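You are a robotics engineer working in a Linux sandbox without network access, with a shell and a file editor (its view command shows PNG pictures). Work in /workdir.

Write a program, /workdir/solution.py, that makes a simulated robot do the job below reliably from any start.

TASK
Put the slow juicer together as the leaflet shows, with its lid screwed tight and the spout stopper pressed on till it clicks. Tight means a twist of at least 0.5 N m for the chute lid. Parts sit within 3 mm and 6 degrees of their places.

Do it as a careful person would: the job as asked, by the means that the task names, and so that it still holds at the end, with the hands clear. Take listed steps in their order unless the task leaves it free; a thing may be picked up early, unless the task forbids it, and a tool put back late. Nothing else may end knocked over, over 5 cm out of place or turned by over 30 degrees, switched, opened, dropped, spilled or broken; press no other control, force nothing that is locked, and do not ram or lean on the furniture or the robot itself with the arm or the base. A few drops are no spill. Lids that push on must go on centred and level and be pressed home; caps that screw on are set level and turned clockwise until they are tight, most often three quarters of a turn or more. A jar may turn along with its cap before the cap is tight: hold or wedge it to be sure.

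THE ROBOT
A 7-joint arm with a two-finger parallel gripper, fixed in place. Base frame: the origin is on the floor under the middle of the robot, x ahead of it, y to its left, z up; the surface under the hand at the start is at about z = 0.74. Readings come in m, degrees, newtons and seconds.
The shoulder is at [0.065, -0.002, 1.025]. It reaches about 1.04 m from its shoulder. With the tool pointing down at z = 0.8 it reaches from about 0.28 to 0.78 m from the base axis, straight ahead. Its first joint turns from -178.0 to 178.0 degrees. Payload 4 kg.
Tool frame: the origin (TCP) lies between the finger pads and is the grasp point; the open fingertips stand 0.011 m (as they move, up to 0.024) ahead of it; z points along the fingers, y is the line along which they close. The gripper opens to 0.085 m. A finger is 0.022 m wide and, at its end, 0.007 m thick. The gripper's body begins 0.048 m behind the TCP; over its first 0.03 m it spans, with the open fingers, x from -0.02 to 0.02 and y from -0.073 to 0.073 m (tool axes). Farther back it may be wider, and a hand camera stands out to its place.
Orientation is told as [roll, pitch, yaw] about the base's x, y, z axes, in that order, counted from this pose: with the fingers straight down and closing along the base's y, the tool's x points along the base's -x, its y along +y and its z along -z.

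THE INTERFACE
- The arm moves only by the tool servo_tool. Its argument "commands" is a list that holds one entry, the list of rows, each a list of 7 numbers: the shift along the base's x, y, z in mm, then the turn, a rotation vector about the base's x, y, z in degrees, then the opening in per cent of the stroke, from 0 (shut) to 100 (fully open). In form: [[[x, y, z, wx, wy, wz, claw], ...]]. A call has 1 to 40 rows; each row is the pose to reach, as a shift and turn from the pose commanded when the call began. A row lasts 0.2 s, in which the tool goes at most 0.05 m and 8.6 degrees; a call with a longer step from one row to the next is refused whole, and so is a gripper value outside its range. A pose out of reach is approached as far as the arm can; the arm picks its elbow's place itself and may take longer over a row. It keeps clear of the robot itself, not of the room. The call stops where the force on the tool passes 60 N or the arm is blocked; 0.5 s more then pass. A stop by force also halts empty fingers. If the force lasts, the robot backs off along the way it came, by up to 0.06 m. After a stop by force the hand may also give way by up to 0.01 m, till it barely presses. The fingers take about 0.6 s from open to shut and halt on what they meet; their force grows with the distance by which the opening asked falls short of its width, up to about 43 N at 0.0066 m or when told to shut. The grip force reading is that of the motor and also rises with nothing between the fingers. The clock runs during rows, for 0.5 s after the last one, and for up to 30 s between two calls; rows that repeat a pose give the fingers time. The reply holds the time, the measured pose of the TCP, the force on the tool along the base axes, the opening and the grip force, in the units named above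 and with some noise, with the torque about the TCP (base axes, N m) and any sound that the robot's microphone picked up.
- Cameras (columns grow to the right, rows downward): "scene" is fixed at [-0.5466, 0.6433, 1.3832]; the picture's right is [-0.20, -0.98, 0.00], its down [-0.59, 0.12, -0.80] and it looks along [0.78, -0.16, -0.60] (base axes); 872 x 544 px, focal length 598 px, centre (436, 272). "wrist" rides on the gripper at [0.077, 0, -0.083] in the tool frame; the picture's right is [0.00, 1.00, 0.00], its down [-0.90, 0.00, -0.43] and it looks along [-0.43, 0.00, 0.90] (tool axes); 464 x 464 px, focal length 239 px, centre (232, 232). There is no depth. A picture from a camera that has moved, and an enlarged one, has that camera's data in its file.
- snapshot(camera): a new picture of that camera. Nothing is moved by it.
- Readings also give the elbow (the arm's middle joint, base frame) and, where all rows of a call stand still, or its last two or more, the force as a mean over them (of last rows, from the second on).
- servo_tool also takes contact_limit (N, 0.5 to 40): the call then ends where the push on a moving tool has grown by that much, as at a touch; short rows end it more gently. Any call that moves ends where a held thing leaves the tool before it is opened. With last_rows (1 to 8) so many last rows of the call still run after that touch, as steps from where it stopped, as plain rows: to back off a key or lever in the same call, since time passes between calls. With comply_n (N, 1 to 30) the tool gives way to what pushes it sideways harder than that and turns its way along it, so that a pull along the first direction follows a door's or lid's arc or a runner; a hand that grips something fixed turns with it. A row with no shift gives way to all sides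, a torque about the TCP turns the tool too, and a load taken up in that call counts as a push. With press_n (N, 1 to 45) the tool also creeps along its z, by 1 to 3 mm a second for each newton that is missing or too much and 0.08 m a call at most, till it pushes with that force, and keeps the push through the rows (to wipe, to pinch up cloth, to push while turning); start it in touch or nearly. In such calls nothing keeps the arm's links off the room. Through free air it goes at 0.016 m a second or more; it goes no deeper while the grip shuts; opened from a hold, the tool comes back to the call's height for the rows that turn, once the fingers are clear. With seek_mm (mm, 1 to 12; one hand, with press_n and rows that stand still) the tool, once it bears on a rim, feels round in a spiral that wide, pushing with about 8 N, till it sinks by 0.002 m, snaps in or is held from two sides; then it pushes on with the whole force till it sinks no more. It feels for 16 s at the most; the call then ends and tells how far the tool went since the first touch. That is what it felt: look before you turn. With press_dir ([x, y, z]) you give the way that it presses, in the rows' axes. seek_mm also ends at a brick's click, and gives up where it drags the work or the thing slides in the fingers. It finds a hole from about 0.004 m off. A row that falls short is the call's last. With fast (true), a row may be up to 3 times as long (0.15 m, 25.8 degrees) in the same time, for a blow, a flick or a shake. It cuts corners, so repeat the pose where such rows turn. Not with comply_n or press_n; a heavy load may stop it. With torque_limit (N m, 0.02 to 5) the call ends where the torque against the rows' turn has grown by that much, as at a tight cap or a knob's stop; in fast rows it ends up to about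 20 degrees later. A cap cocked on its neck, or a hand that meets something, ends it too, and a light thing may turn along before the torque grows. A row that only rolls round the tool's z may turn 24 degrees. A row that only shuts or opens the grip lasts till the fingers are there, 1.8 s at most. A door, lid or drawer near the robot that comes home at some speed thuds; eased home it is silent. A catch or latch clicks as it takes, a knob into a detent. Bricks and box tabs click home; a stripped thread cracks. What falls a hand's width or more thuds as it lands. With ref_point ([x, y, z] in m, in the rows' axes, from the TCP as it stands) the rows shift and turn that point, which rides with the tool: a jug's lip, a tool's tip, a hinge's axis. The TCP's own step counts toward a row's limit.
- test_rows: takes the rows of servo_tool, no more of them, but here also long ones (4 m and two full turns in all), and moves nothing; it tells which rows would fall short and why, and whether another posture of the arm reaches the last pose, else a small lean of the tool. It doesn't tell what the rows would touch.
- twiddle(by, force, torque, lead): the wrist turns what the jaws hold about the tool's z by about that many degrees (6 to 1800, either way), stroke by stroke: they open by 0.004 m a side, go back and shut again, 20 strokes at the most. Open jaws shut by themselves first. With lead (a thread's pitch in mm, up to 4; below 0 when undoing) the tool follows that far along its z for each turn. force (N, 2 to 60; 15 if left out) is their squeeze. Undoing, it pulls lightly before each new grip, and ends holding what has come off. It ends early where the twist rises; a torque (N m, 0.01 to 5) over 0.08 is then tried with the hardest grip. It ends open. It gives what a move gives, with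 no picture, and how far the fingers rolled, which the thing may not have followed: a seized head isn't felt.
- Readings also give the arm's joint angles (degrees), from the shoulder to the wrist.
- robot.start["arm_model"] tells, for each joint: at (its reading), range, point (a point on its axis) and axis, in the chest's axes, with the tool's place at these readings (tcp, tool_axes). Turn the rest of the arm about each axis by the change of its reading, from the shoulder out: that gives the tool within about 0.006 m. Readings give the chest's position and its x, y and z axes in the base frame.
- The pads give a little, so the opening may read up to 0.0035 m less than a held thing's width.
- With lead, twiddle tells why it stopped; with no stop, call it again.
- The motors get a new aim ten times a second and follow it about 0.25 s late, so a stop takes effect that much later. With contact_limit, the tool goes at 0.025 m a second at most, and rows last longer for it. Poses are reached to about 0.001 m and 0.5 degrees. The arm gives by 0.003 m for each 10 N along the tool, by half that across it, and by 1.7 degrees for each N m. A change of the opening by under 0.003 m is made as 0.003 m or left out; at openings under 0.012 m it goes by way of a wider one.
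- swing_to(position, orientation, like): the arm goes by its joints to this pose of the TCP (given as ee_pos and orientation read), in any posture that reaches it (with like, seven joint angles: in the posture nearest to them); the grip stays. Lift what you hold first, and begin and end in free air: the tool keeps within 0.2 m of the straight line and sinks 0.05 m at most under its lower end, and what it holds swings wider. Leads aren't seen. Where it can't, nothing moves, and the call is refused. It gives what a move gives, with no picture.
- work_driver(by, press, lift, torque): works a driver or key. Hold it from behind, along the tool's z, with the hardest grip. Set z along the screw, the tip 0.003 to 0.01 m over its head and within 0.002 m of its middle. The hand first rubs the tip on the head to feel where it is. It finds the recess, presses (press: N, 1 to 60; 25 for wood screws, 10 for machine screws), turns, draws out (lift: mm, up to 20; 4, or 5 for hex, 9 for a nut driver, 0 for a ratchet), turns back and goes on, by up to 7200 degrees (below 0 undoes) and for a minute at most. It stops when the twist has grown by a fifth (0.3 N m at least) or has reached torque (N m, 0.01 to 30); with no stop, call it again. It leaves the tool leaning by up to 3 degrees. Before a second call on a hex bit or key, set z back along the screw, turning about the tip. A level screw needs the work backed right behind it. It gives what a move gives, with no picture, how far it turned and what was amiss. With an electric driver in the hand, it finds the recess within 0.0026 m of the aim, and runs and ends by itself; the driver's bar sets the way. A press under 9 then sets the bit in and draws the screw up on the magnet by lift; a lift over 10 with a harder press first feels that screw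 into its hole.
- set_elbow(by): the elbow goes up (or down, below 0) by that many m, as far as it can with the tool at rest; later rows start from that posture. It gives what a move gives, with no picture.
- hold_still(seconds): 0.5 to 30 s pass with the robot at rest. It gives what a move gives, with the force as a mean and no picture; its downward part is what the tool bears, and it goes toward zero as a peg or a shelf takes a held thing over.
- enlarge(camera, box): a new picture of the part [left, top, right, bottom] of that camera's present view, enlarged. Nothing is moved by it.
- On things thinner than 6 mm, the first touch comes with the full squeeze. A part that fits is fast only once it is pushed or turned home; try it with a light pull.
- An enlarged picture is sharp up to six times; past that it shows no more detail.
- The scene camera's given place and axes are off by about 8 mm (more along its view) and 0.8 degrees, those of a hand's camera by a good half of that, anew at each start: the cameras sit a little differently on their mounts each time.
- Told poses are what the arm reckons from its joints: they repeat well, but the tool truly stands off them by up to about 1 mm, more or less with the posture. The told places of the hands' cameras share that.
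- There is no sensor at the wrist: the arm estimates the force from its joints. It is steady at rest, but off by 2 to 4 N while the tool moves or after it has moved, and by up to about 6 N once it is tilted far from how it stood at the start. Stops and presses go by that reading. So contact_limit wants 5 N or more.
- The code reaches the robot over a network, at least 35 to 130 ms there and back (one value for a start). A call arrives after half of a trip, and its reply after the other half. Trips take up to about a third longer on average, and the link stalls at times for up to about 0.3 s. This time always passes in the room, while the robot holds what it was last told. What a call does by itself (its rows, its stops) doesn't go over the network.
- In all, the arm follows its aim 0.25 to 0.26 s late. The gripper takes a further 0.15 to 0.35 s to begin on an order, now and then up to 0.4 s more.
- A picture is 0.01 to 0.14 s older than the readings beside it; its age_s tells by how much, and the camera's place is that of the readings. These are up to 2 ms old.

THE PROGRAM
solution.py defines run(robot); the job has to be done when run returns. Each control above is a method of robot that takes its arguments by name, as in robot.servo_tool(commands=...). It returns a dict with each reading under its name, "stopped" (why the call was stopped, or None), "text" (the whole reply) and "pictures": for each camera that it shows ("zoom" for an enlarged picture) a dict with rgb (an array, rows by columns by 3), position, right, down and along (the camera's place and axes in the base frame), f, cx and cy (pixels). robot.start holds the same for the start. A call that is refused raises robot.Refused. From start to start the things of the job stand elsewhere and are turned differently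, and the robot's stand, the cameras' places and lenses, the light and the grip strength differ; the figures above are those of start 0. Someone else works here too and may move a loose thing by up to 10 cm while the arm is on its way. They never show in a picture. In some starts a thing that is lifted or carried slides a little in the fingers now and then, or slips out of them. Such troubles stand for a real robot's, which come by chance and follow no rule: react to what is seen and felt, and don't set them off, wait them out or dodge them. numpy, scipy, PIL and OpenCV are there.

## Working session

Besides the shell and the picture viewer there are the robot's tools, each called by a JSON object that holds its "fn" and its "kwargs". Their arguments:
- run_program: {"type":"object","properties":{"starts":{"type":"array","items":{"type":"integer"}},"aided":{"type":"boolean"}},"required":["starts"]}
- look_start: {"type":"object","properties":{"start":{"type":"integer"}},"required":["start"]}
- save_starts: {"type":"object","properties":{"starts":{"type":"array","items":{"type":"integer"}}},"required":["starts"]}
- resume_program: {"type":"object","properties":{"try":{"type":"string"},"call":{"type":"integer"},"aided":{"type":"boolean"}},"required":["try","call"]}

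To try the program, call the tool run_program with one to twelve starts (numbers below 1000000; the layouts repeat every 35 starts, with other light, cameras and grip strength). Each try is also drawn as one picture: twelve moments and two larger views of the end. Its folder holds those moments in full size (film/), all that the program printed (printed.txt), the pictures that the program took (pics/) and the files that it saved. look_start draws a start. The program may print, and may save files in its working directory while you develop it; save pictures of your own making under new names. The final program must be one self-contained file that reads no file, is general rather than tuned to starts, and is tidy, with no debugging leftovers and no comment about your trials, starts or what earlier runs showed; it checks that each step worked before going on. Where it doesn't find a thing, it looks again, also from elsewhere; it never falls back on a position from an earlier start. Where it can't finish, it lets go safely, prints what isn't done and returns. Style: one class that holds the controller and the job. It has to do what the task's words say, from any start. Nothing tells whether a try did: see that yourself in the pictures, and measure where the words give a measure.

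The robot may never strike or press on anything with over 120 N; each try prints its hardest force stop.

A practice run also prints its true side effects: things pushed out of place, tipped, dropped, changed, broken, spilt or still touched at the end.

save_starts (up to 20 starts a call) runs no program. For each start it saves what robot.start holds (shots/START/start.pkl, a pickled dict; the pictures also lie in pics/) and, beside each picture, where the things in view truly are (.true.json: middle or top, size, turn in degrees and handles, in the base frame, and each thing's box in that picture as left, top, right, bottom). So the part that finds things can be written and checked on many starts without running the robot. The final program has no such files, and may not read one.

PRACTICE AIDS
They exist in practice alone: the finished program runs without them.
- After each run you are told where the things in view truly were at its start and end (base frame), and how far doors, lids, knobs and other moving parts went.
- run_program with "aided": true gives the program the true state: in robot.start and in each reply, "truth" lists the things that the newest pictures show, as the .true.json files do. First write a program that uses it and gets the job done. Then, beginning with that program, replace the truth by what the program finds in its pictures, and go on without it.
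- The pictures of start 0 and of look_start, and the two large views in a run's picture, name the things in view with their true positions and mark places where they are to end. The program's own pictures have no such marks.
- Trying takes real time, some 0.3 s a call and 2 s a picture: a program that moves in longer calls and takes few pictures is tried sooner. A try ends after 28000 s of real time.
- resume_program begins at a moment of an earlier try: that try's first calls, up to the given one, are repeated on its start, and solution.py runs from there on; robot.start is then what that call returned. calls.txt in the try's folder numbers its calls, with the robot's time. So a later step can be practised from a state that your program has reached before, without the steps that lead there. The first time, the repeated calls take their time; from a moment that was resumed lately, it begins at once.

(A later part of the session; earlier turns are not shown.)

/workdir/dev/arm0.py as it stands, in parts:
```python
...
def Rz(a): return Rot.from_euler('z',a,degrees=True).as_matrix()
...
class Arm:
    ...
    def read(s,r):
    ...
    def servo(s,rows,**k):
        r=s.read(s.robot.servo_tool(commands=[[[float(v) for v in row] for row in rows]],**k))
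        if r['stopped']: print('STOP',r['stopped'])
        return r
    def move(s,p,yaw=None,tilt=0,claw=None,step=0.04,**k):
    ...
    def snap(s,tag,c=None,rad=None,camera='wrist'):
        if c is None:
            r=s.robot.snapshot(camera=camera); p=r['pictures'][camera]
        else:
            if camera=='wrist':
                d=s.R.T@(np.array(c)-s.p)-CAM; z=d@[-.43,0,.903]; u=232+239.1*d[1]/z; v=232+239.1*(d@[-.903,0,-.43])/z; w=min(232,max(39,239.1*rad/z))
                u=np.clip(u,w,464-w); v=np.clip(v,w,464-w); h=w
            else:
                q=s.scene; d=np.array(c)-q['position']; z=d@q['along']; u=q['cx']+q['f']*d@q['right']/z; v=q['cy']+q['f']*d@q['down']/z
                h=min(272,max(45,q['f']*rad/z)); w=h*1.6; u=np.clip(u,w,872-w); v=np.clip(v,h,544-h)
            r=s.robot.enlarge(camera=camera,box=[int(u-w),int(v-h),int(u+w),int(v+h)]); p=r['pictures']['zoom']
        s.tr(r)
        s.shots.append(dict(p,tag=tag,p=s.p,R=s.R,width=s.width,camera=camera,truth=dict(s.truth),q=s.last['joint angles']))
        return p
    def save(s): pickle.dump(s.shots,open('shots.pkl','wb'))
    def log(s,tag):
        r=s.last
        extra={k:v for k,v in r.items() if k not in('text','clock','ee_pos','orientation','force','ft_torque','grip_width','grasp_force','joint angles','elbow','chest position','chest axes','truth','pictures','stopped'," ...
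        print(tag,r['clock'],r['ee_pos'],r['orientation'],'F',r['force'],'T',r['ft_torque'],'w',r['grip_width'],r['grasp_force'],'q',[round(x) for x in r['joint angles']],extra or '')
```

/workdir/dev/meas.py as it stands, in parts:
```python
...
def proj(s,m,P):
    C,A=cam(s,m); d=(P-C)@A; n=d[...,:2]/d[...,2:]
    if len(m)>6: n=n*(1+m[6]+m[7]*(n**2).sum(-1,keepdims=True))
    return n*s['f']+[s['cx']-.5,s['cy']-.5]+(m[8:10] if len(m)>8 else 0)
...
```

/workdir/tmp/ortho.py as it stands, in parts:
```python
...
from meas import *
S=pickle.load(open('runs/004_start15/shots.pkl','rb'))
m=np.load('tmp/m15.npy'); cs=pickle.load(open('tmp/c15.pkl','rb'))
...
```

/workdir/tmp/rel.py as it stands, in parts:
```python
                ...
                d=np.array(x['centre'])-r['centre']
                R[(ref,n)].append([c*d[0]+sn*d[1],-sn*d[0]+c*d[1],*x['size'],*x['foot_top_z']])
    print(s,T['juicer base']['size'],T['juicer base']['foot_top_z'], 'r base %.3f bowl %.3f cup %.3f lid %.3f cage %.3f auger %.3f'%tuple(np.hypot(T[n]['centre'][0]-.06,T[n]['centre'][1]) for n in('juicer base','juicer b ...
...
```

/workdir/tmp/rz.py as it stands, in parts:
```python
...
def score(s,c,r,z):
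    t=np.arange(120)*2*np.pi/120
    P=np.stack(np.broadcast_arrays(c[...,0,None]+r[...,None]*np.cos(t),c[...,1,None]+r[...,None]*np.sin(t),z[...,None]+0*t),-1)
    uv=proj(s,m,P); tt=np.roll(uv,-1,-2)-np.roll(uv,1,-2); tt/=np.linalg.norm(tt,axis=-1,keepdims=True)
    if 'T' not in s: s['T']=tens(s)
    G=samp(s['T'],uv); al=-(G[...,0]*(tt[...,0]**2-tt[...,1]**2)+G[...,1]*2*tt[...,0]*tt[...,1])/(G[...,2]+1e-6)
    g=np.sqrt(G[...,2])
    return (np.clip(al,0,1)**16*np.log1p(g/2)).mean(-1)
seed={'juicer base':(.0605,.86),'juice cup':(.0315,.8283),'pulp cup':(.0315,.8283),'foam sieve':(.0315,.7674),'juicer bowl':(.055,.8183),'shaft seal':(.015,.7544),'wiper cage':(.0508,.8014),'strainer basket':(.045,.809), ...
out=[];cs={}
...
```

View /workdir/tmp/a.png

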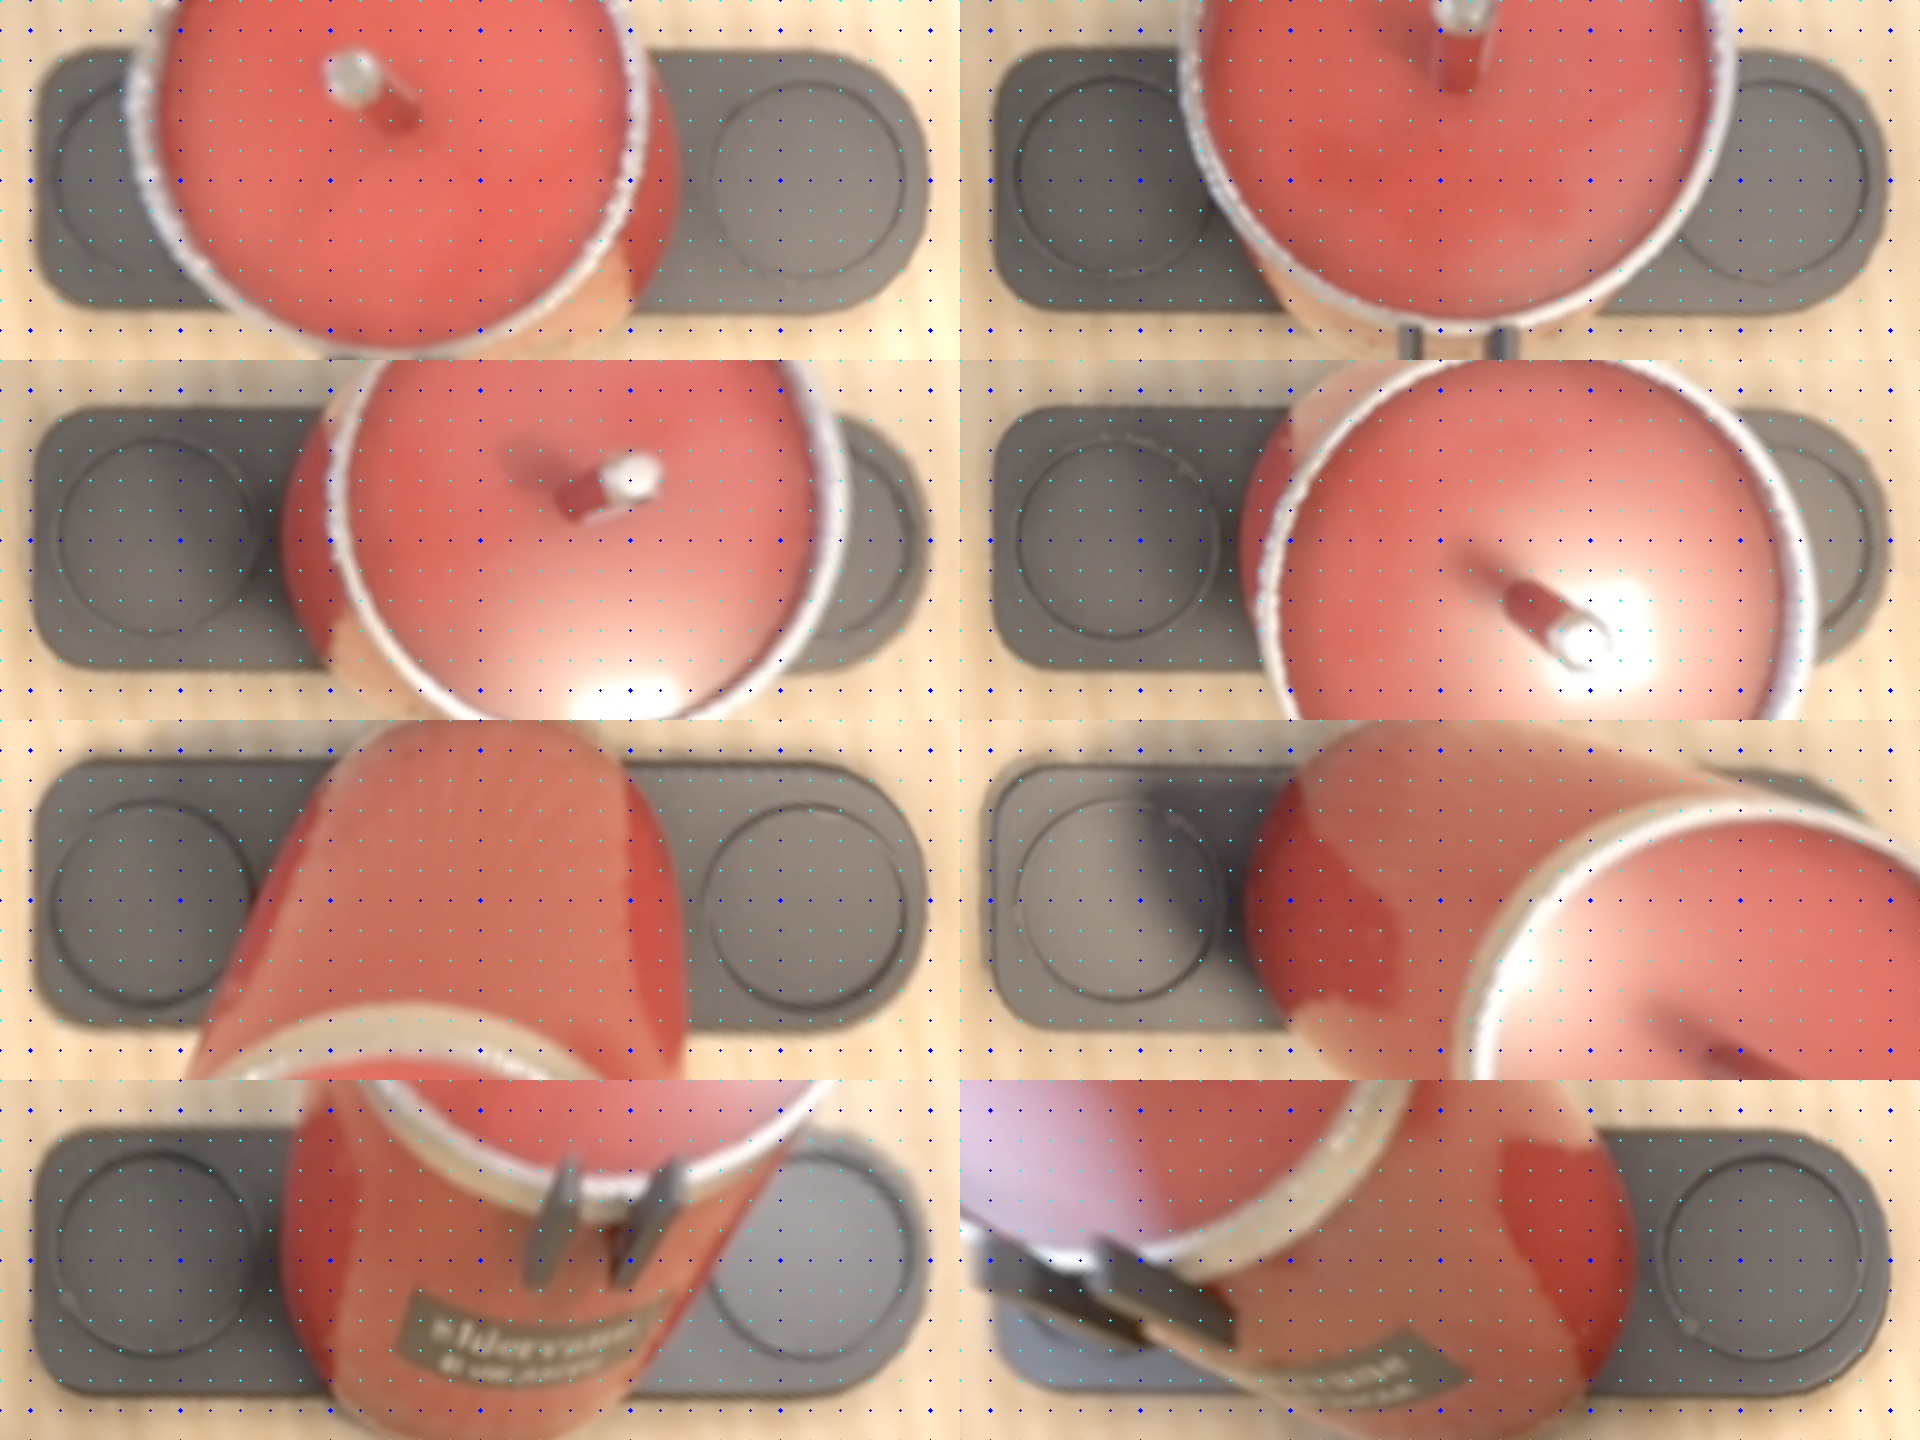

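View /workdir/tmp/b.png

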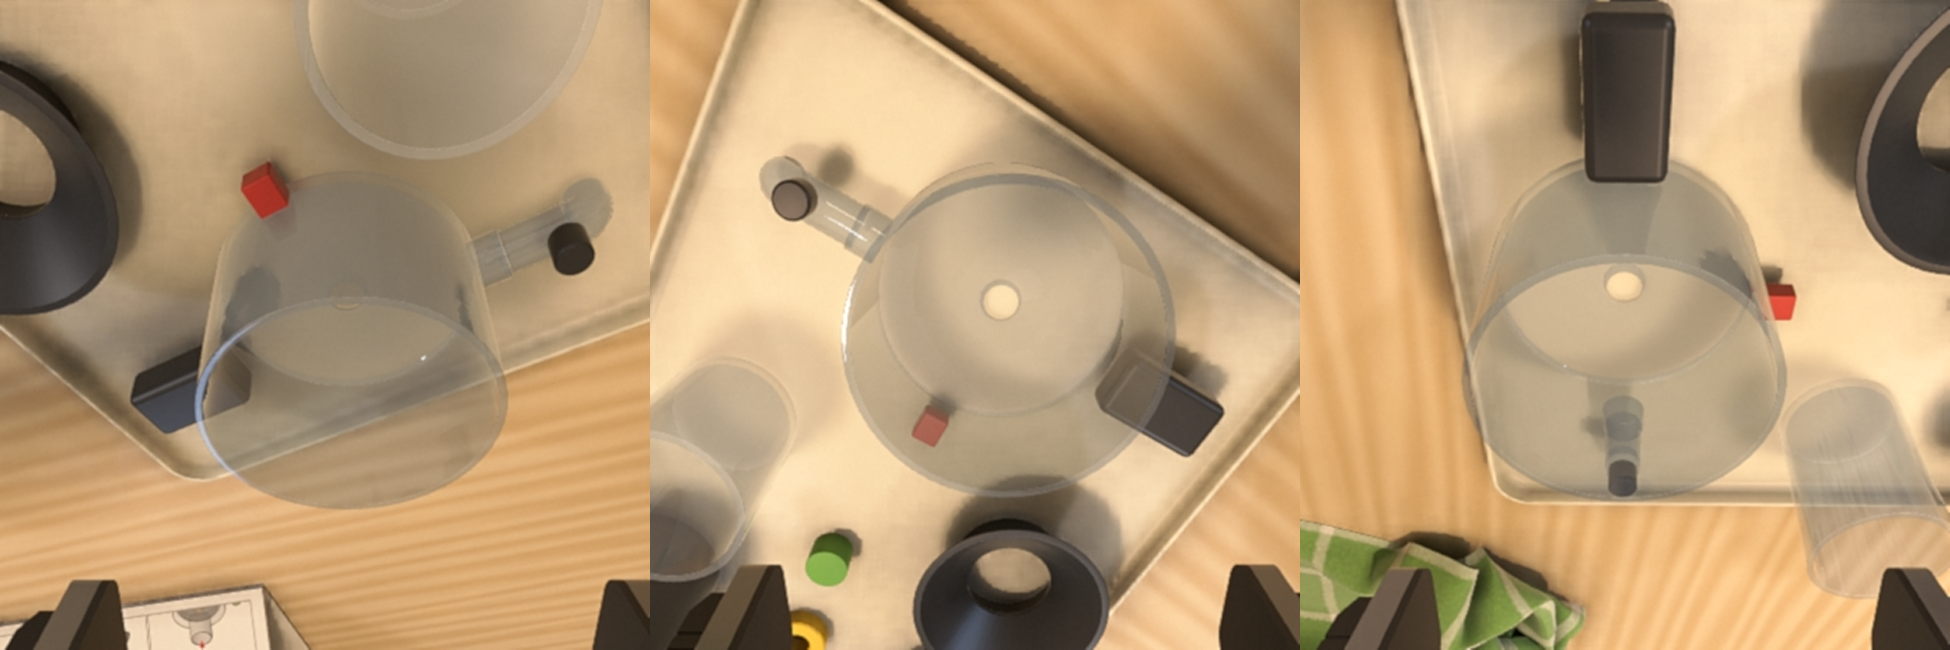

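```bash
cd /workdir && cat > tmp/tri.py <<'EOF'
import sys; sys.path.insert(0,'dev')
from meas import *
exec(open('tmp/rz.py').read().split("seed=")[0])
cs=pickle.load(open('tmp/c15.pkl','rb'))
V=[s for s in S if s['tag']=='juicer bowl']
def loc(P,c,yaw,z0):
    return Rot.from_euler('z',-yaw,degrees=True).apply(P-np.r_[c,z0])*1e3
def tri(obs):
    r=least_squares(lambda P:np.concatenate([proj(V[int(u//650)],m,P)-((np.array([u%650,v])+.5)/1.4-.5) for u,v in obs]),np.r_[cs['juicer bowl'],.78],x_scale=1e-3)
    print(loc(r.x,cs['juicer bowl'],-84,.7434).round(1),r.fun.round(1)); return r.x
P=tri([(572,256),(790,201),(1623,478)])
tri([(132,399),(1222,411),(1583,14)])
tri([(166,433),(1187,456),(1673,14)])
tri([(243,186),(935,446),(1795,294)])
x=np.r_[P[:2],.007,P[2]]
for st,k in((.0005,4),(.00015,3)):
    g=np.stack(np.meshgrid(*[np.arange(-k,k+1)*st]*4),-1).reshape(-1,4)+x
    sc=sum(score(s,g[:,:2],g[:,2],g[:,3]) for s in V); x=g[sc.argmax()]
print(loc(x[[0,1,3]],cs['juicer bowl'],-84,.7434),x[2])
V=[s for s in S if s['tag']=='full'][:10]
for sg in (-1,1):
  x=np.r_[cs['juicer base']+sg*.108*np.array([np.cos(np.radians(167)),np.sin(np.radians(167))]),.033,.75]
  for st,k in((.001,3),(.0003,3)):
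    g=np.stack(np.meshgrid(*[np.arange(-k,k+1)*st]*4),-1).reshape(-1,4)+x
    sc=sum(score(s,g[:,:2],g[:,2],g[:,3]) for s in V); x=g[sc.argmax()]
  print(loc(x[[0,1,3]],cs['juicer base'],167,.74),x)
V=[s for s in S if s['tag']=='juicer base']
cv2.imwrite('tmp/b.png',np.hstack([cv2.resize(V[i]['rgb'][:,:,::-1],None,fx=1.4,fy=1.4,interpolation=cv2.INTER_CUBIC) for i in (1,2,8)]))
EOF
python tmp/tri.py
```

```text
[-87.8  -0.6  36.4] [-0.1 -1.7  2.3 -0.1 -0.6  3. ]
[104.5   9.2  18.8] [20.4 11.3 -4.7  0.7 10.  -8.5]
[102.   -8.   34.1] [-22.3 -12.6   6.8  -0.6 -11.2   9.7]
[  5.8 -68.6  17.1] [-1.1  0.3 -1.  -0.9 -0.3  0. ]
[-88.0814  -0.2163  38.8448] 0.00685
[-107.7752    0.3598   13.3   ] [0.5506 0.0075 0.0333 0.7533]
[108.1575  -0.6821   9.1   ] [0.3404 0.0571 0.0306 0.7491]
```

View /workdir/tmp/b.png

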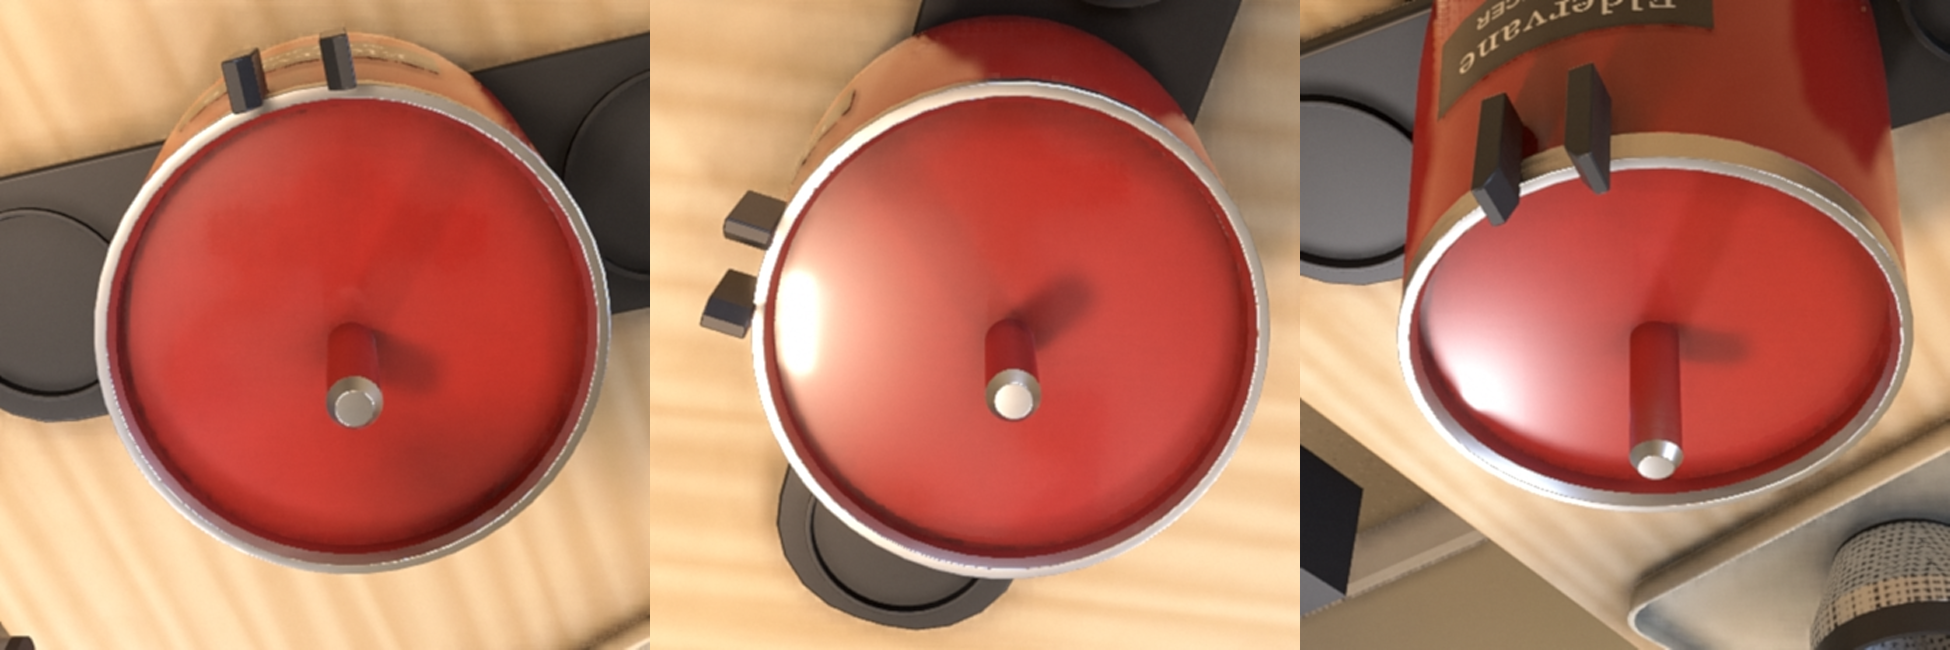

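```bash
cd /workdir && cat > dev/mech.py <<'EOF'
from arm0 import *
cs=pickle.load(open('/workdir/tmp/c15.pkl','rb'))
Z=.7434; B=cs['juicer base']; BY=166.7
def bp(x,y,z): return np.r_[B,.74]+Rz(BY)@np.array([x,y,z])*1e-3
def pct(w): return float(np.clip(w/85.3*100,0,100))
def grip(a,w):
    a.claw=pct(w); a.servo([[0,0,0,0,0,0,a.claw]]*2)
def tell(a,n,goal=None):
    t=a.truth[n]; print('  TRUTH',n,t['centre'],t['yaw'],t['tilt'],t['foot_top_z'],'goal',goal)
def look(a,tag,c,rad=.07):
    a.snap(tag,c,rad); a.snap(tag+' scene',c,rad+.03,'scene')
def pick(a,n,yaw,h,w0,w1,off=(0,0,0),top=1.0):
    p=np.r_[cs[n],Z+h*1e-3]+off
    a.move([*p[:2],max(a.p[2],.95)],yaw,claw=pct(w0)); a.move(p+[0,0,.05]); a.move(p,contact_limit=8); a.log(n+' at'); a.snap(n+' at',p,.07)
    grip(a,w1); a.log(n+' gripped'); a.move(p+[0,0,.03],step=.01); a.move([*p[:2],top]); a.log(n+' lifted'); look(a,n+' held',a.p-off-[0,0,.02]); tell(a,n)
def put(a,n,foot,yaw,h,w0,off=(0,0,0),over=.03,below=.002,top=1.0,release=True,lim=8):
    p=foot+[0,0,h*1e-3]+off
    a.move([*p[:2],a.p[2]],yaw); a.move(p+[0,0,over],step=.02); a.move(p+[0,0,over]); a.log(n+' over'); look(a,n+' over',a.p-off-[0,0,.03],.08)
    a.move(p-[0,0,below],step=.003,contact_limit=lim); a.log(n+' down'); print('   short by',(a.p-p)*1e3); look(a,n+' down',a.p-off-[0,0,.02])
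    if release: let(a,n,foot,w0,top)
def let(a,n,foot,w0,top=1.0):
    grip(a,w0); a.log(n+' open'); a.move(a.p+[0,0,.04],step=.01); a.move([*a.p[:2],top]); look(a,n+' done',foot+[0,0,.04],.09); tell(a,n,foot)
EOF
cat > solution.py <<'EOF'
import sys; sys.path.insert(0,'/workdir/dev')
from mech import *
def run(robot):
    a=Arm(robot); a.scene=robot.start['pictures']['scene']
    try:
        pick(a,'juice cup',-84-90,78,85,0); put(a,'juice cup',bp(-108,0,9),BY,78,80)
        pick(a,'pulp cup',-84-90,78,85,0); put(a,'pulp cup',bp(108,0,9),BY+165,78,80)
        pick(a,'foam sieve',-84-90,32,80,0); put(a,'foam sieve',bp(-108,0,9+85-17),BY,32,80)
        off=Rz(-84)@[0,-.054,0]
        pick(a,'juicer bowl',-84,70,25,0,off,top=1.02); put(a,'juicer bowl',bp(0,0,115),BY,70,20,Rz(BY)@[0,-.054,0],over=.05,top=1.03)
        pick(a,'spout stopper',-84-90,29,40,0); put(a,'spout stopper',bp(-88,0,115+25),BY,29,40,release=False)
    finally: a.save()
EOF
```

```text
(no output)
```

{"fn": "run_program", "kwargs": {"starts": [15], "aided": true}}

```text
start 15: the program ran to its end; ended at 132 s after 105 calls; force stops 0; side effects: juicer stopper is still touched; picture: runs/005_start15/film.png
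truly, at the start (base frame, m): juicer base middle [0.446, 0.034, 0.817], turned 167.0 degrees; juice cup middle [0.436, 0.434, 0.786], turned -84.0 degrees; pulp cup middle [0.34, 0.425, 0.786], turned -84.0 degrees; foam sieve middle [0.351, 0.262, 0.756], turned -84.0 degrees; juicer bowl middle [0.547, 0.367, 0.781], turned -84.0 degrees; shaft seal middle [0.342, 0.343, 0.75], turned -84.0 degrees; wiper cage middle [0.477, -0.373, 0.773], turned -81.0 degrees; strainer basket middle [0.395, -0.245, 0.777], turned -81.0 degrees; pressing auger middle [0.335, -0.33, 0.774], turned -81.0 degrees; feed hopper middle [0.446, 0.279, 0.764], turned -84.0 degrees; fruit pusher middle [0.367, -0.412, 0.792], turned -81.0 degrees; spout stopper middle [0.399, 0.357, 0.753], turned -84.0 degrees; chute lid middle [0.531, -0.235, 0.784], turned -81.0 degrees; juicer leaflet middle [0.839, -0.003, 0.873], turned -97.0 degrees
truly, at the end (base frame, m): juicer base middle [0.446, 0.034, 0.817], turned 167.0 degrees; juice cup middle [0.55, 0.007, 0.792], turned -103.0 degrees; pulp cup middle [0.341, 0.056, 0.792], turned 62.0 degrees; foam sieve middle [0.55, 0.007, 0.831], turned -103.0 degrees; juicer bowl middle [0.451, 0.038, 0.898], turned 167.0 degrees; shaft seal middle [0.342, 0.343, 0.75], turned -84.0 degrees; wiper cage middle [0.477, -0.373, 0.773], turned -81.0 degrees; strainer basket middle [0.395, -0.245, 0.777], turned -81.0 degrees; pressing auger middle [0.335, -0.33, 0.774], turned -81.0 degrees; feed hopper middle [0.446, 0.279, 0.764], turned -84.0 degrees; fruit pusher middle [0.367, -0.412, 0.792], turned -81.0 degrees; spout stopper middle [0.534, 0.012, 0.895], turned -103.0 degrees; chute lid middle [0.531, -0.235, 0.784], turned -81.0 degrees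; juicer leaflet middle [0.839, -0.003, 0.873], turned -97.0 degrees; juicer tray middle [0.451, -0.307, 0.748], turned -81.0 degrees; juicer bowl tray middle [0.46, 0.356, 0.748], turned -84.0 degrees
0.831] -103.0 0 [0.819, 0.843] goal [0.5508 0.0073 0.817 ]
juicer bowl at 93.1 [0.501, 0.3609, 0.8135] [0.0, 0.0, -84.4] F [-1.2, 0.6, 1.6] T [-0.19, -0.13, 0.05] w 0.0252 0.0 q [16, 58, -49, 76, 45, 66, 26] 
juicer bowl gripped 94.5 [0.5011, 0.3609, 0.8138] [0.0, 0.0, -84.0] F [0.3, 1.6, 2.4] T [-0.32, 0.06, 0.01] w 0.004 33.7 q [16, 58, -49, 76, 45, 66, 26] {'mean force': [0.0, 1.44, 2.08]}
juicer bowl lifted 97.2 [0.4993, 0.3599, 1.0197] [0.2, 0.1, -84.0] F [-0.1, 1.1, -2.6] T [-0.2, 0.17, 0.06] w 0.004 33.5 q [17, 47, -56, 57, 37, 91, 35] 
  TRUTH juicer bowl [0.546, 0.366, 0.987] -84.0 0 [0.95, 1.025] goal None
juicer bowl over 102.6 [0.4585, 0.0848, 0.9753] [0.1, -0.1, 166.5] F [1.0, 0.9, -0.6] T [-0.05, 0.27, -0.21] w 0.004 33.4 q [-14, 22, -36, 98, 14, 65, -39] 
juicer bowl down 106.9 [0.4573, 0.0847, 0.9251] [0.1, 0.0, 166.5] F [0.0, 0.4, 1.8] T [-0.2, 0.04, -0.07] w 0.004 32.9 q [-13, 25, -35, 104, 17, 56, -42] 
   short by [-0.7729  0.0458  0.1   ]
juicer bowl open 109.0 [0.4573, 0.0848, 0.925] [0.1, -0.1, 166.5] F [0.1, 0.8, -0.2] T [-0.22, 0.14, -0.05] w 0.02 0.0 q [-13, 25, -35, 104, 17, 56, -42] {'mean force': [0.14, 0.75, -0.09]}
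  TRUTH juicer bowl [0.448, 0.039, 0.893] 167.0 0 [0.855, 0.93] goal [0.4457 0.0321 0.855 ]
spout stopper at 118.1 [0.399, 0.3574, 0.7722] [-0.2, 0.1, -173.8] F [0.4, -0.7, 2.4] T [0.04, 0.3, 0.06] w 0.04 0.1 q [27, 49, -32, 96, 35, 45, -69] 
spout stopper gripped 119.5 [0.3991, 0.3575, 0.7724] [-0.3, -0.4, -173.8] F [0.3, 0.9, 1.1] T [-0.23, 0.32, 0.01] w 0.0208 36.7 q [26, 50, -32, 95, 34, 45, -68] {'mean force': [0.38, 0.47, 1.41]}
spout stopper lifted 123.2 [0.3992, 0.357, 0.9992] [0.2, 0.1, -174.3] F [-0.2, 0.0, 0.3] T [0.02, 0.32, -0.21] w 0.0208 36.9 q [23, 33, -41, 79, 22, 76, -58] 
  TRUTH spout stopper [0.399, 0.357, 0.98] -84.0 1 [0.971, 0.989] goal None
spout stopper over 128.5 [0.531, 0.0122, 0.9389] [-0.1, 0.1, 166.9] F [-0.4, 1.6, 1.0] T [-0.26, 0.11, -0.13] w 0.0208 36.4 q [-21, 32, -35, 90, 20, 64, -32] 
STOP stopped in row 11: the force on the tool changed by as much as was asked; the commanded pose now lies on the row's line, as far along as the tool got
spout stopper down 131.7 [0.5336, 0.0126, 0.9145] [0.3, 0.3, 166.8] F [0.1, -0.2, 1.8] T [0.03, 0.16, -0.29] w 0.0208 37.0 q [-20, 34, -33, 92, 21, 60, -33] {'stopped in row 11': "the force on the tool changed by as much as was asked; the commanded pose now lies on the row's line, as far along as the tool got"}
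   short by [2.3101 0.7419 5.5   ]
```

```bash
cd /workdir && grep -v "^$" runs/005_start15/printed.txt | cut -c1-170 | head -34; cat > tmp/ms.py <<'EOF'
import sys,cv2,pickle,re,numpy as np
S=pickle.load(open(sys.argv[1]+'/shots.pkl','rb')); pat=sys.argv[2]; sz=int(sys.argv[3]); cols=int(sys.argv[4])
ims=[]
for k,s in enumerate(S):
    if not re.search(pat,s['tag']): continue
    im=s['rgb'][:,:,::-1]
    if im.shape[1]>im.shape[0]: im=im[:,164:708]
    im=cv2.resize(im,(sz,sz),interpolation=cv2.INTER_AREA); cv2.putText(im,f"{k} {s['tag']}",(3,14),0,0.45,(255,255,0),1); ims.append(im)
while len(ims)%cols: ims.append(ims[0]*0)
cv2.imwrite('tmp/a.png',np.vstack([np.hstack(ims[i:i+cols]) for i in range(0,len(ims),cols)]))
EOF
python tmp/ms.py runs/005_start15 '(juice cup|sieve|bowl|stopper) (held$|over|down)' 360 5
```

```text
juice cup at 9.2 [0.4357, 0.4336, 0.8216] [-0.1, 0.2, -174.0] F [-1.1, 1.1, 1.8] T [-0.17, -0.1, 0.05] w 0.0853 0.0 q [34, 52, -30, 75, 28, 60, -62] 
juice cup gripped 11.2 [0.4361, 0.4337, 0.8215] [-0.1, -0.2, -174.1] F [-1.0, 1.3, 1.0] T [-0.3, -0.13, -0.01] w 0.0624 36.8 q [34, 52, -30, 75, 27, 60, -62] {'mean force
juice cup lifted 13.8 [0.4351, 0.4348, 1.001] [-0.1, 0.3, -174.0] F [-0.5, 0.6, -0.5] T [0.02, 0.0, -0.06] w 0.0624 36.8 q [34, 42, -34, 59, 22, 84, -57] 
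  TRUTH juice cup [0.435, 0.434, 0.966] -84.0 0 [0.923, 1.009] goal None
juice cup over 19.8 [0.5516, 0.008, 0.8578] [0.4, -0.1, 166.7] F [-1.4, 1.2, 0.2] T [-0.36, -0.09, -0.19] w 0.0624 36.3 q [-15, 39, -26, 92, 21, 54, -32] 
juice cup down 22.7 [0.5507, 0.0071, 0.8275] [-0.1, 0.0, 166.6] F [-0.1, 0.7, 6.4] T [-0.19, 0.38, 0.05] w 0.0624 36.6 q [-15, 42, -25, 94, 22, 49, -32] 
   short by [-0.0535 -0.1571  0.5   ]
juice cup open 24.7 [0.5505, 0.007, 0.8275] [-0.2, 0.1, 166.6] F [0.6, 0.8, 2.2] T [-0.12, 0.3, 0.02] w 0.0804 0.0 q [-15, 42, -25, 94, 22, 49, -32] {'mean force': [0.67,
  TRUTH juice cup [0.55, 0.007, 0.792] -103.0 0 [0.75, 0.835] goal [0.5508 0.0073 0.749 ]
pulp cup at 36.1 [0.3392, 0.4261, 0.8212] [0.0, 0.1, -174.1] F [0.0, 1.0, 2.4] T [-0.22, 0.19, -0.05] w 0.0853 0.1 q [38, 46, -31, 90, 28, 52, -73] 
pulp cup gripped 38.4 [0.3392, 0.4259, 0.8213] [0.0, 0.1, -174.1] F [0.1, 0.9, 2.9] T [-0.2, 0.22, -0.06] w 0.0624 36.8 q [38, 46, -31, 90, 28, 52, -73] {'mean force': [0
pulp cup lifted 41.9 [0.3396, 0.4253, 0.9993] [-0.2, -0.1, -174.1] F [-1.1, 0.3, 0.4] T [-0.05, 0.02, -0.3] w 0.0624 37.3 q [36, 34, -37, 75, 20, 77, -66] 
  TRUTH pulp cup [0.34, 0.425, 0.964] -84.0 0 [0.922, 1.007] goal None
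pulp cup over 50.2 [0.34, 0.0566, 0.8574] [0.0, 0.3, -28.3] F [-0.7, 1.4, -0.5] T [-0.2, 0.18, -0.12] w 0.0624 36.6 q [-42, 44, -81, 129, 54, 57, 80] 
STOP stopped in row 11: the force on the tool changed by as much as was asked; the commanded pose now lies on the row's line, as far along as the tool got
pulp cup down 53.4 [0.341, 0.0562, 0.8273] [0.0, 0.0, -28.2] F [0.0, 0.3, 1.4] T [-0.19, 0.16, 0.07] w 0.0624 35.9 q [-38, 46, -75, 132, 60, 53, 75] {'stopped in row 11':
   short by [ 0.4531 -0.7479  0.3   ]
pulp cup open 54.9 [0.341, 0.0563, 0.8273] [0.0, 0.0, -28.3] F [0.1, 0.6, 1.2] T [-0.17, 0.11, 0.05] w 0.0804 0.1 q [-38, 46, -75, 132, 60, 53, 75] {'mean force': [0.01, 
  TRUTH pulp cup [0.341, 0.056, 0.792] 62.0 0 [0.75, 0.835] goal [0.3405 0.0569 0.749 ]
foam sieve at 66.5 [0.3514, 0.2617, 0.7759] [0.0, 0.0, -174.2] F [0.7, -0.7, 2.4] T [0.05, 0.37, 0.14] w 0.0804 0.1 q [21, 40, -30, 116, 36, 33, -70] 
foam sieve gripped 68.5 [0.3514, 0.2616, 0.776] [0.0, 0.1, -174.2] F [0.8, -0.3, 2.0] T [0.01, 0.4, 0.12] w 0.0628 36.9 q [21, 40, -30, 116, 36, 33, -70] {'mean force': [
foam sieve lifted 71.5 [0.3516, 0.2614, 0.9997] [0.0, 0.0, -174.2] F [-0.2, 0.8, 0.2] T [-0.11, 0.01, -0.24] w 0.0628 36.4 q [8, 20, -46, 98, 15, 68, -51] 
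  TRUTH foam sieve [0.352, 0.261, 0.979] -84.0 0 [0.967, 0.991] goal None
foam sieve over 78.2 [0.5512, 0.0069, 0.8792] [-0.4, 0.0, 167.1] F [-1.0, 0.3, -0.3] T [-0.06, 0.07, -0.06] w 0.0628 36.2 q [-19, 38, -32, 91, 23, 57, -33] 
STOP stopped in row 11: the force on the tool changed by as much as was asked; the commanded pose now lies on the row's line, as far along as the tool got
foam sieve down 81.3 [0.5517, 0.0073, 0.8524] [0.4, -0.2, 167.0] F [-1.1, -0.1, 2.6] T [-0.1, 0.09, -0.11] w 0.0628 37.0 q [-18, 41, -30, 92, 24, 54, -34] {'stopped in ro
   short by [0.9465 0.0429 3.4   ]
foam sieve open 82.8 [0.5509, 0.0071, 0.8526] [0.4, -0.2, 167.0] F [-0.3, -0.2, 0.9] T [-0.01, 0.12, -0.13] w 0.08 0.1 q [-18, 41, -30, 92, 24, 54, -34] {'mean force': [-
  TRUTH foam sieve [0.55, 0.007, 0.831] -103.0 0 [0.819, 0.843] goal [0.5508 0.0073 0.817 ]
juicer bowl at 93.1 [0.501, 0.3609, 0.8135] [0.0, 0.0, -84.4] F [-1.2, 0.6, 1.6] T [-0.19, -0.13, 0.05] w 0.0252 0.0 q [16, 58, -49, 76, 45, 66, 26] 
juicer bowl gripped 94.5 [0.5011, 0.3609, 0.8138] [0.0, 0.0, -84.0] F [0.3, 1.6, 2.4] T [-0.32, 0.06, 0.01] w 0.004 33.7 q [16, 58, -49, 76, 45, 66, 26] {'mean force': [0
juicer bowl lifted 97.2 [0.4993, 0.3599, 1.0197] [0.2, 0.1, -84.0] F [-0.1, 1.1, -2.6] T [-0.2, 0.17, 0.06] w 0.004 33.5 q [17, 47, -56, 57, 37, 91, 35] 
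  TRUTH juicer bowl [0.546, 0.366, 0.987] -84.0 0 [0.95, 1.025] goal None
juicer bowl over 102.6 [0.4585, 0.0848, 0.9753] [0.1, -0.1, 166.5] F [1.0, 0.9, -0.6] T [-0.05, 0.27, -0.21] w 0.004 33.4 q [-14, 22, -36, 98, 14, 65, -39] 
```

View /workdir/tmp/a.png

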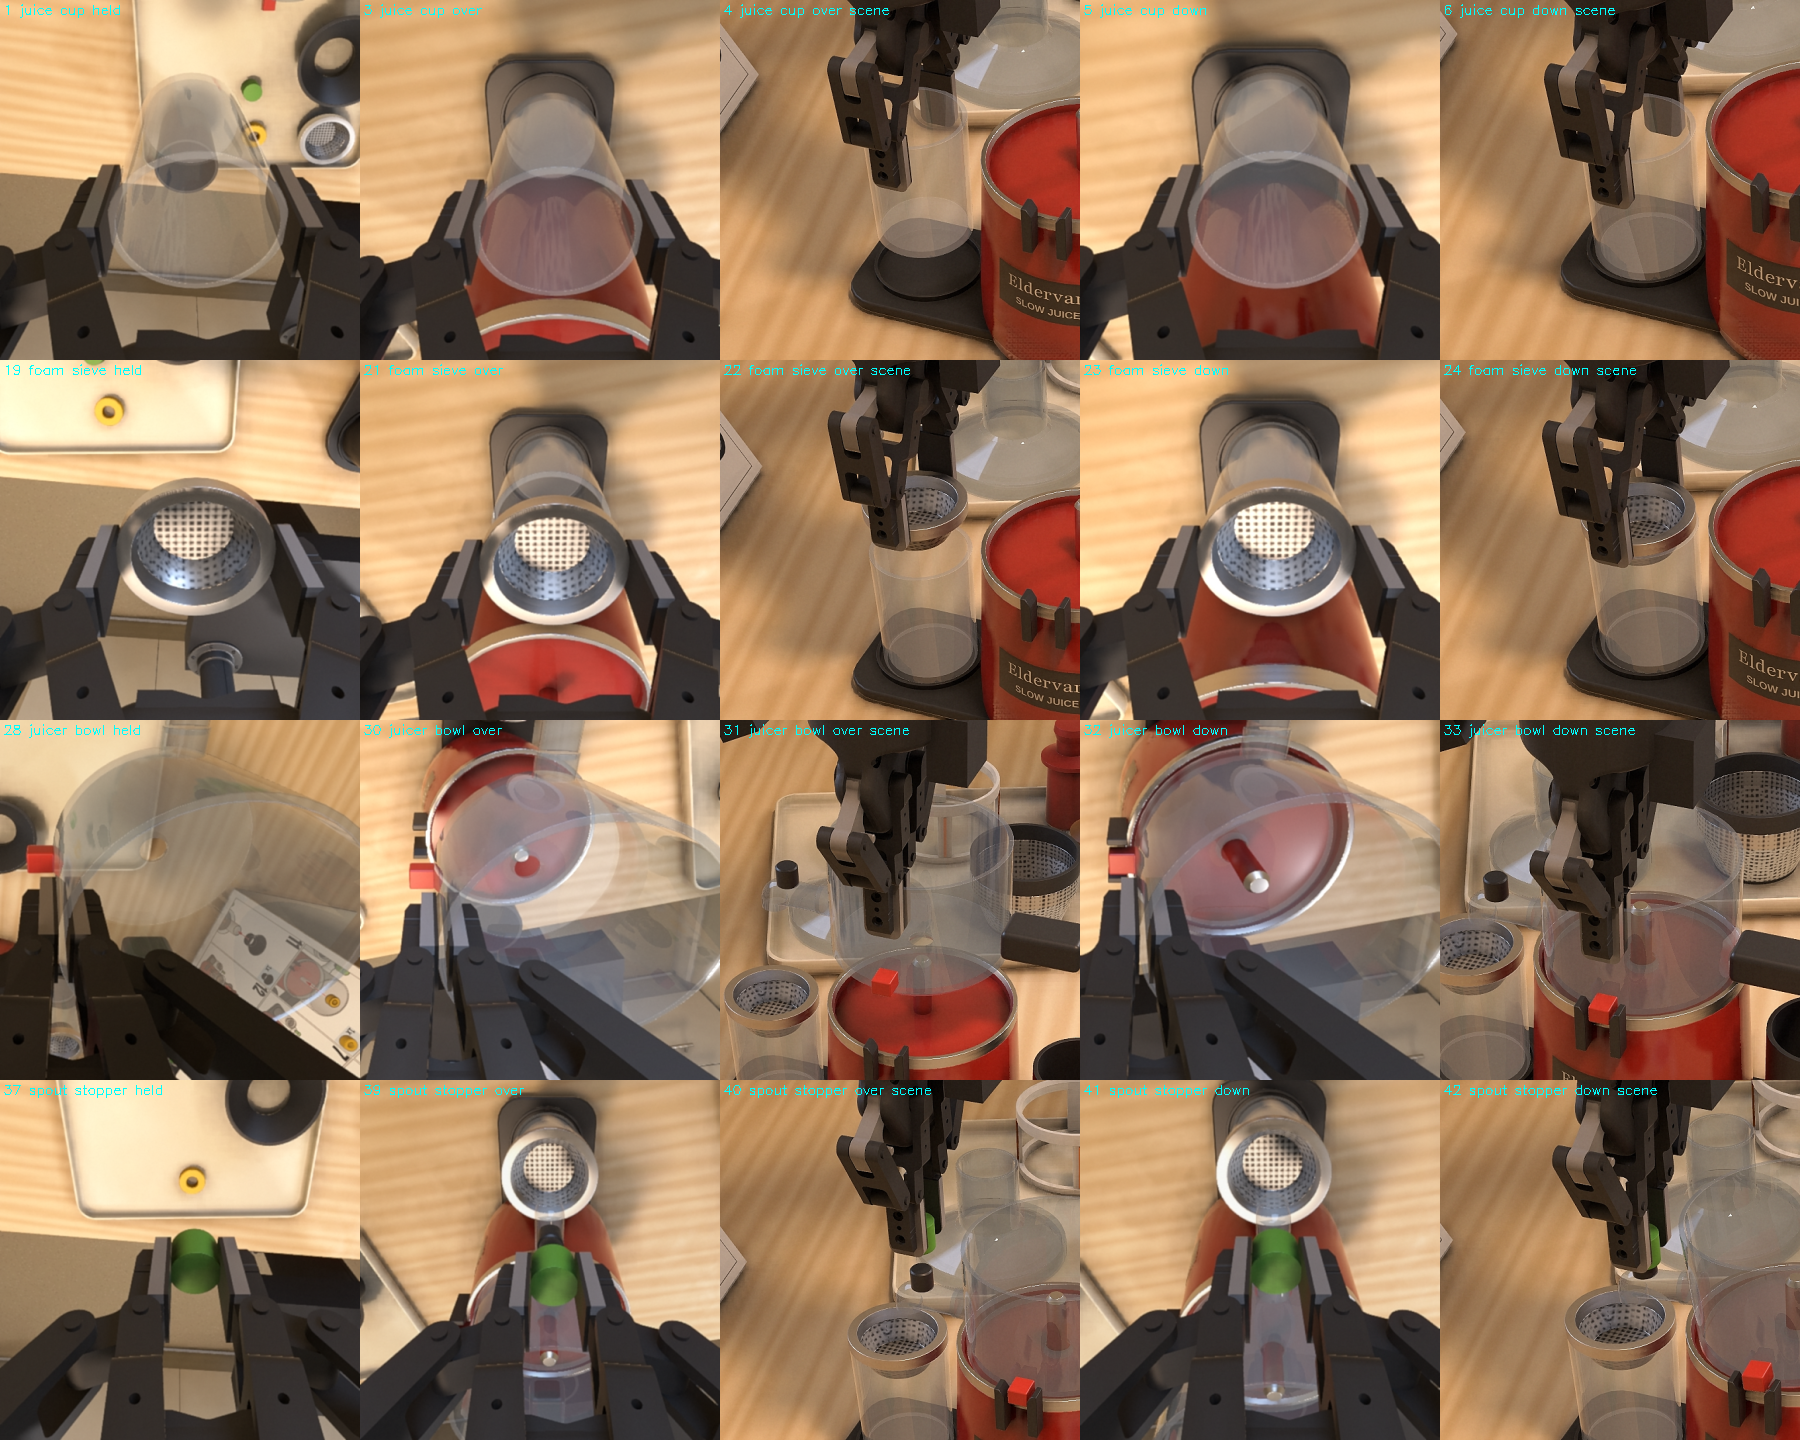

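```bash
cd /workdir && tail -8 runs/005_start15/calls.txt; cat >> dev/mech.py <<'EOF'
SCENE=pickle.load(open('/workdir/shots/15/start.pkl','rb'))['pictures']['scene']
EOF
cat > solution.py <<'EOF'
import sys; sys.path.insert(0,'/workdir/dev')
from mech import *
def run(robot):
    a=Arm(robot); a.scene=SCENE; a.claw=0
    try:
        p=bp(-88,0,115+25+29)
        a.move(p+[0,0,.018],step=.004); a.log('s'); a.snap('s',bp(-50,0,140),.09,'scene')
        for i in range(18):
            r=a.servo([[0,0,-1,0,0,0,0],[0,0,-2,0,0,0,0]]); a.log('d%d'%i)
            if i%3==2: a.snap('d%d'%i,bp(-50,0,140),.09,'scene')
            tell(a,'juicer bowl'); tell(a,'spout stopper')
            if 'click' in r['text'] or a.F[2]>45: print(r['text']); break
        a.snap('e',bp(-50,0,140),.09,'scene')
    finally: a.save()
EOF
```

```text
98 125.9 s servo_tool
99 127.8 s servo_tool
100 128.5 s servo_tool
101 128.6 s enlarge
102 128.7 s enlarge
103 131.7 s servo_tool
104 131.8 s enlarge
105 131.8 s enlarge
```

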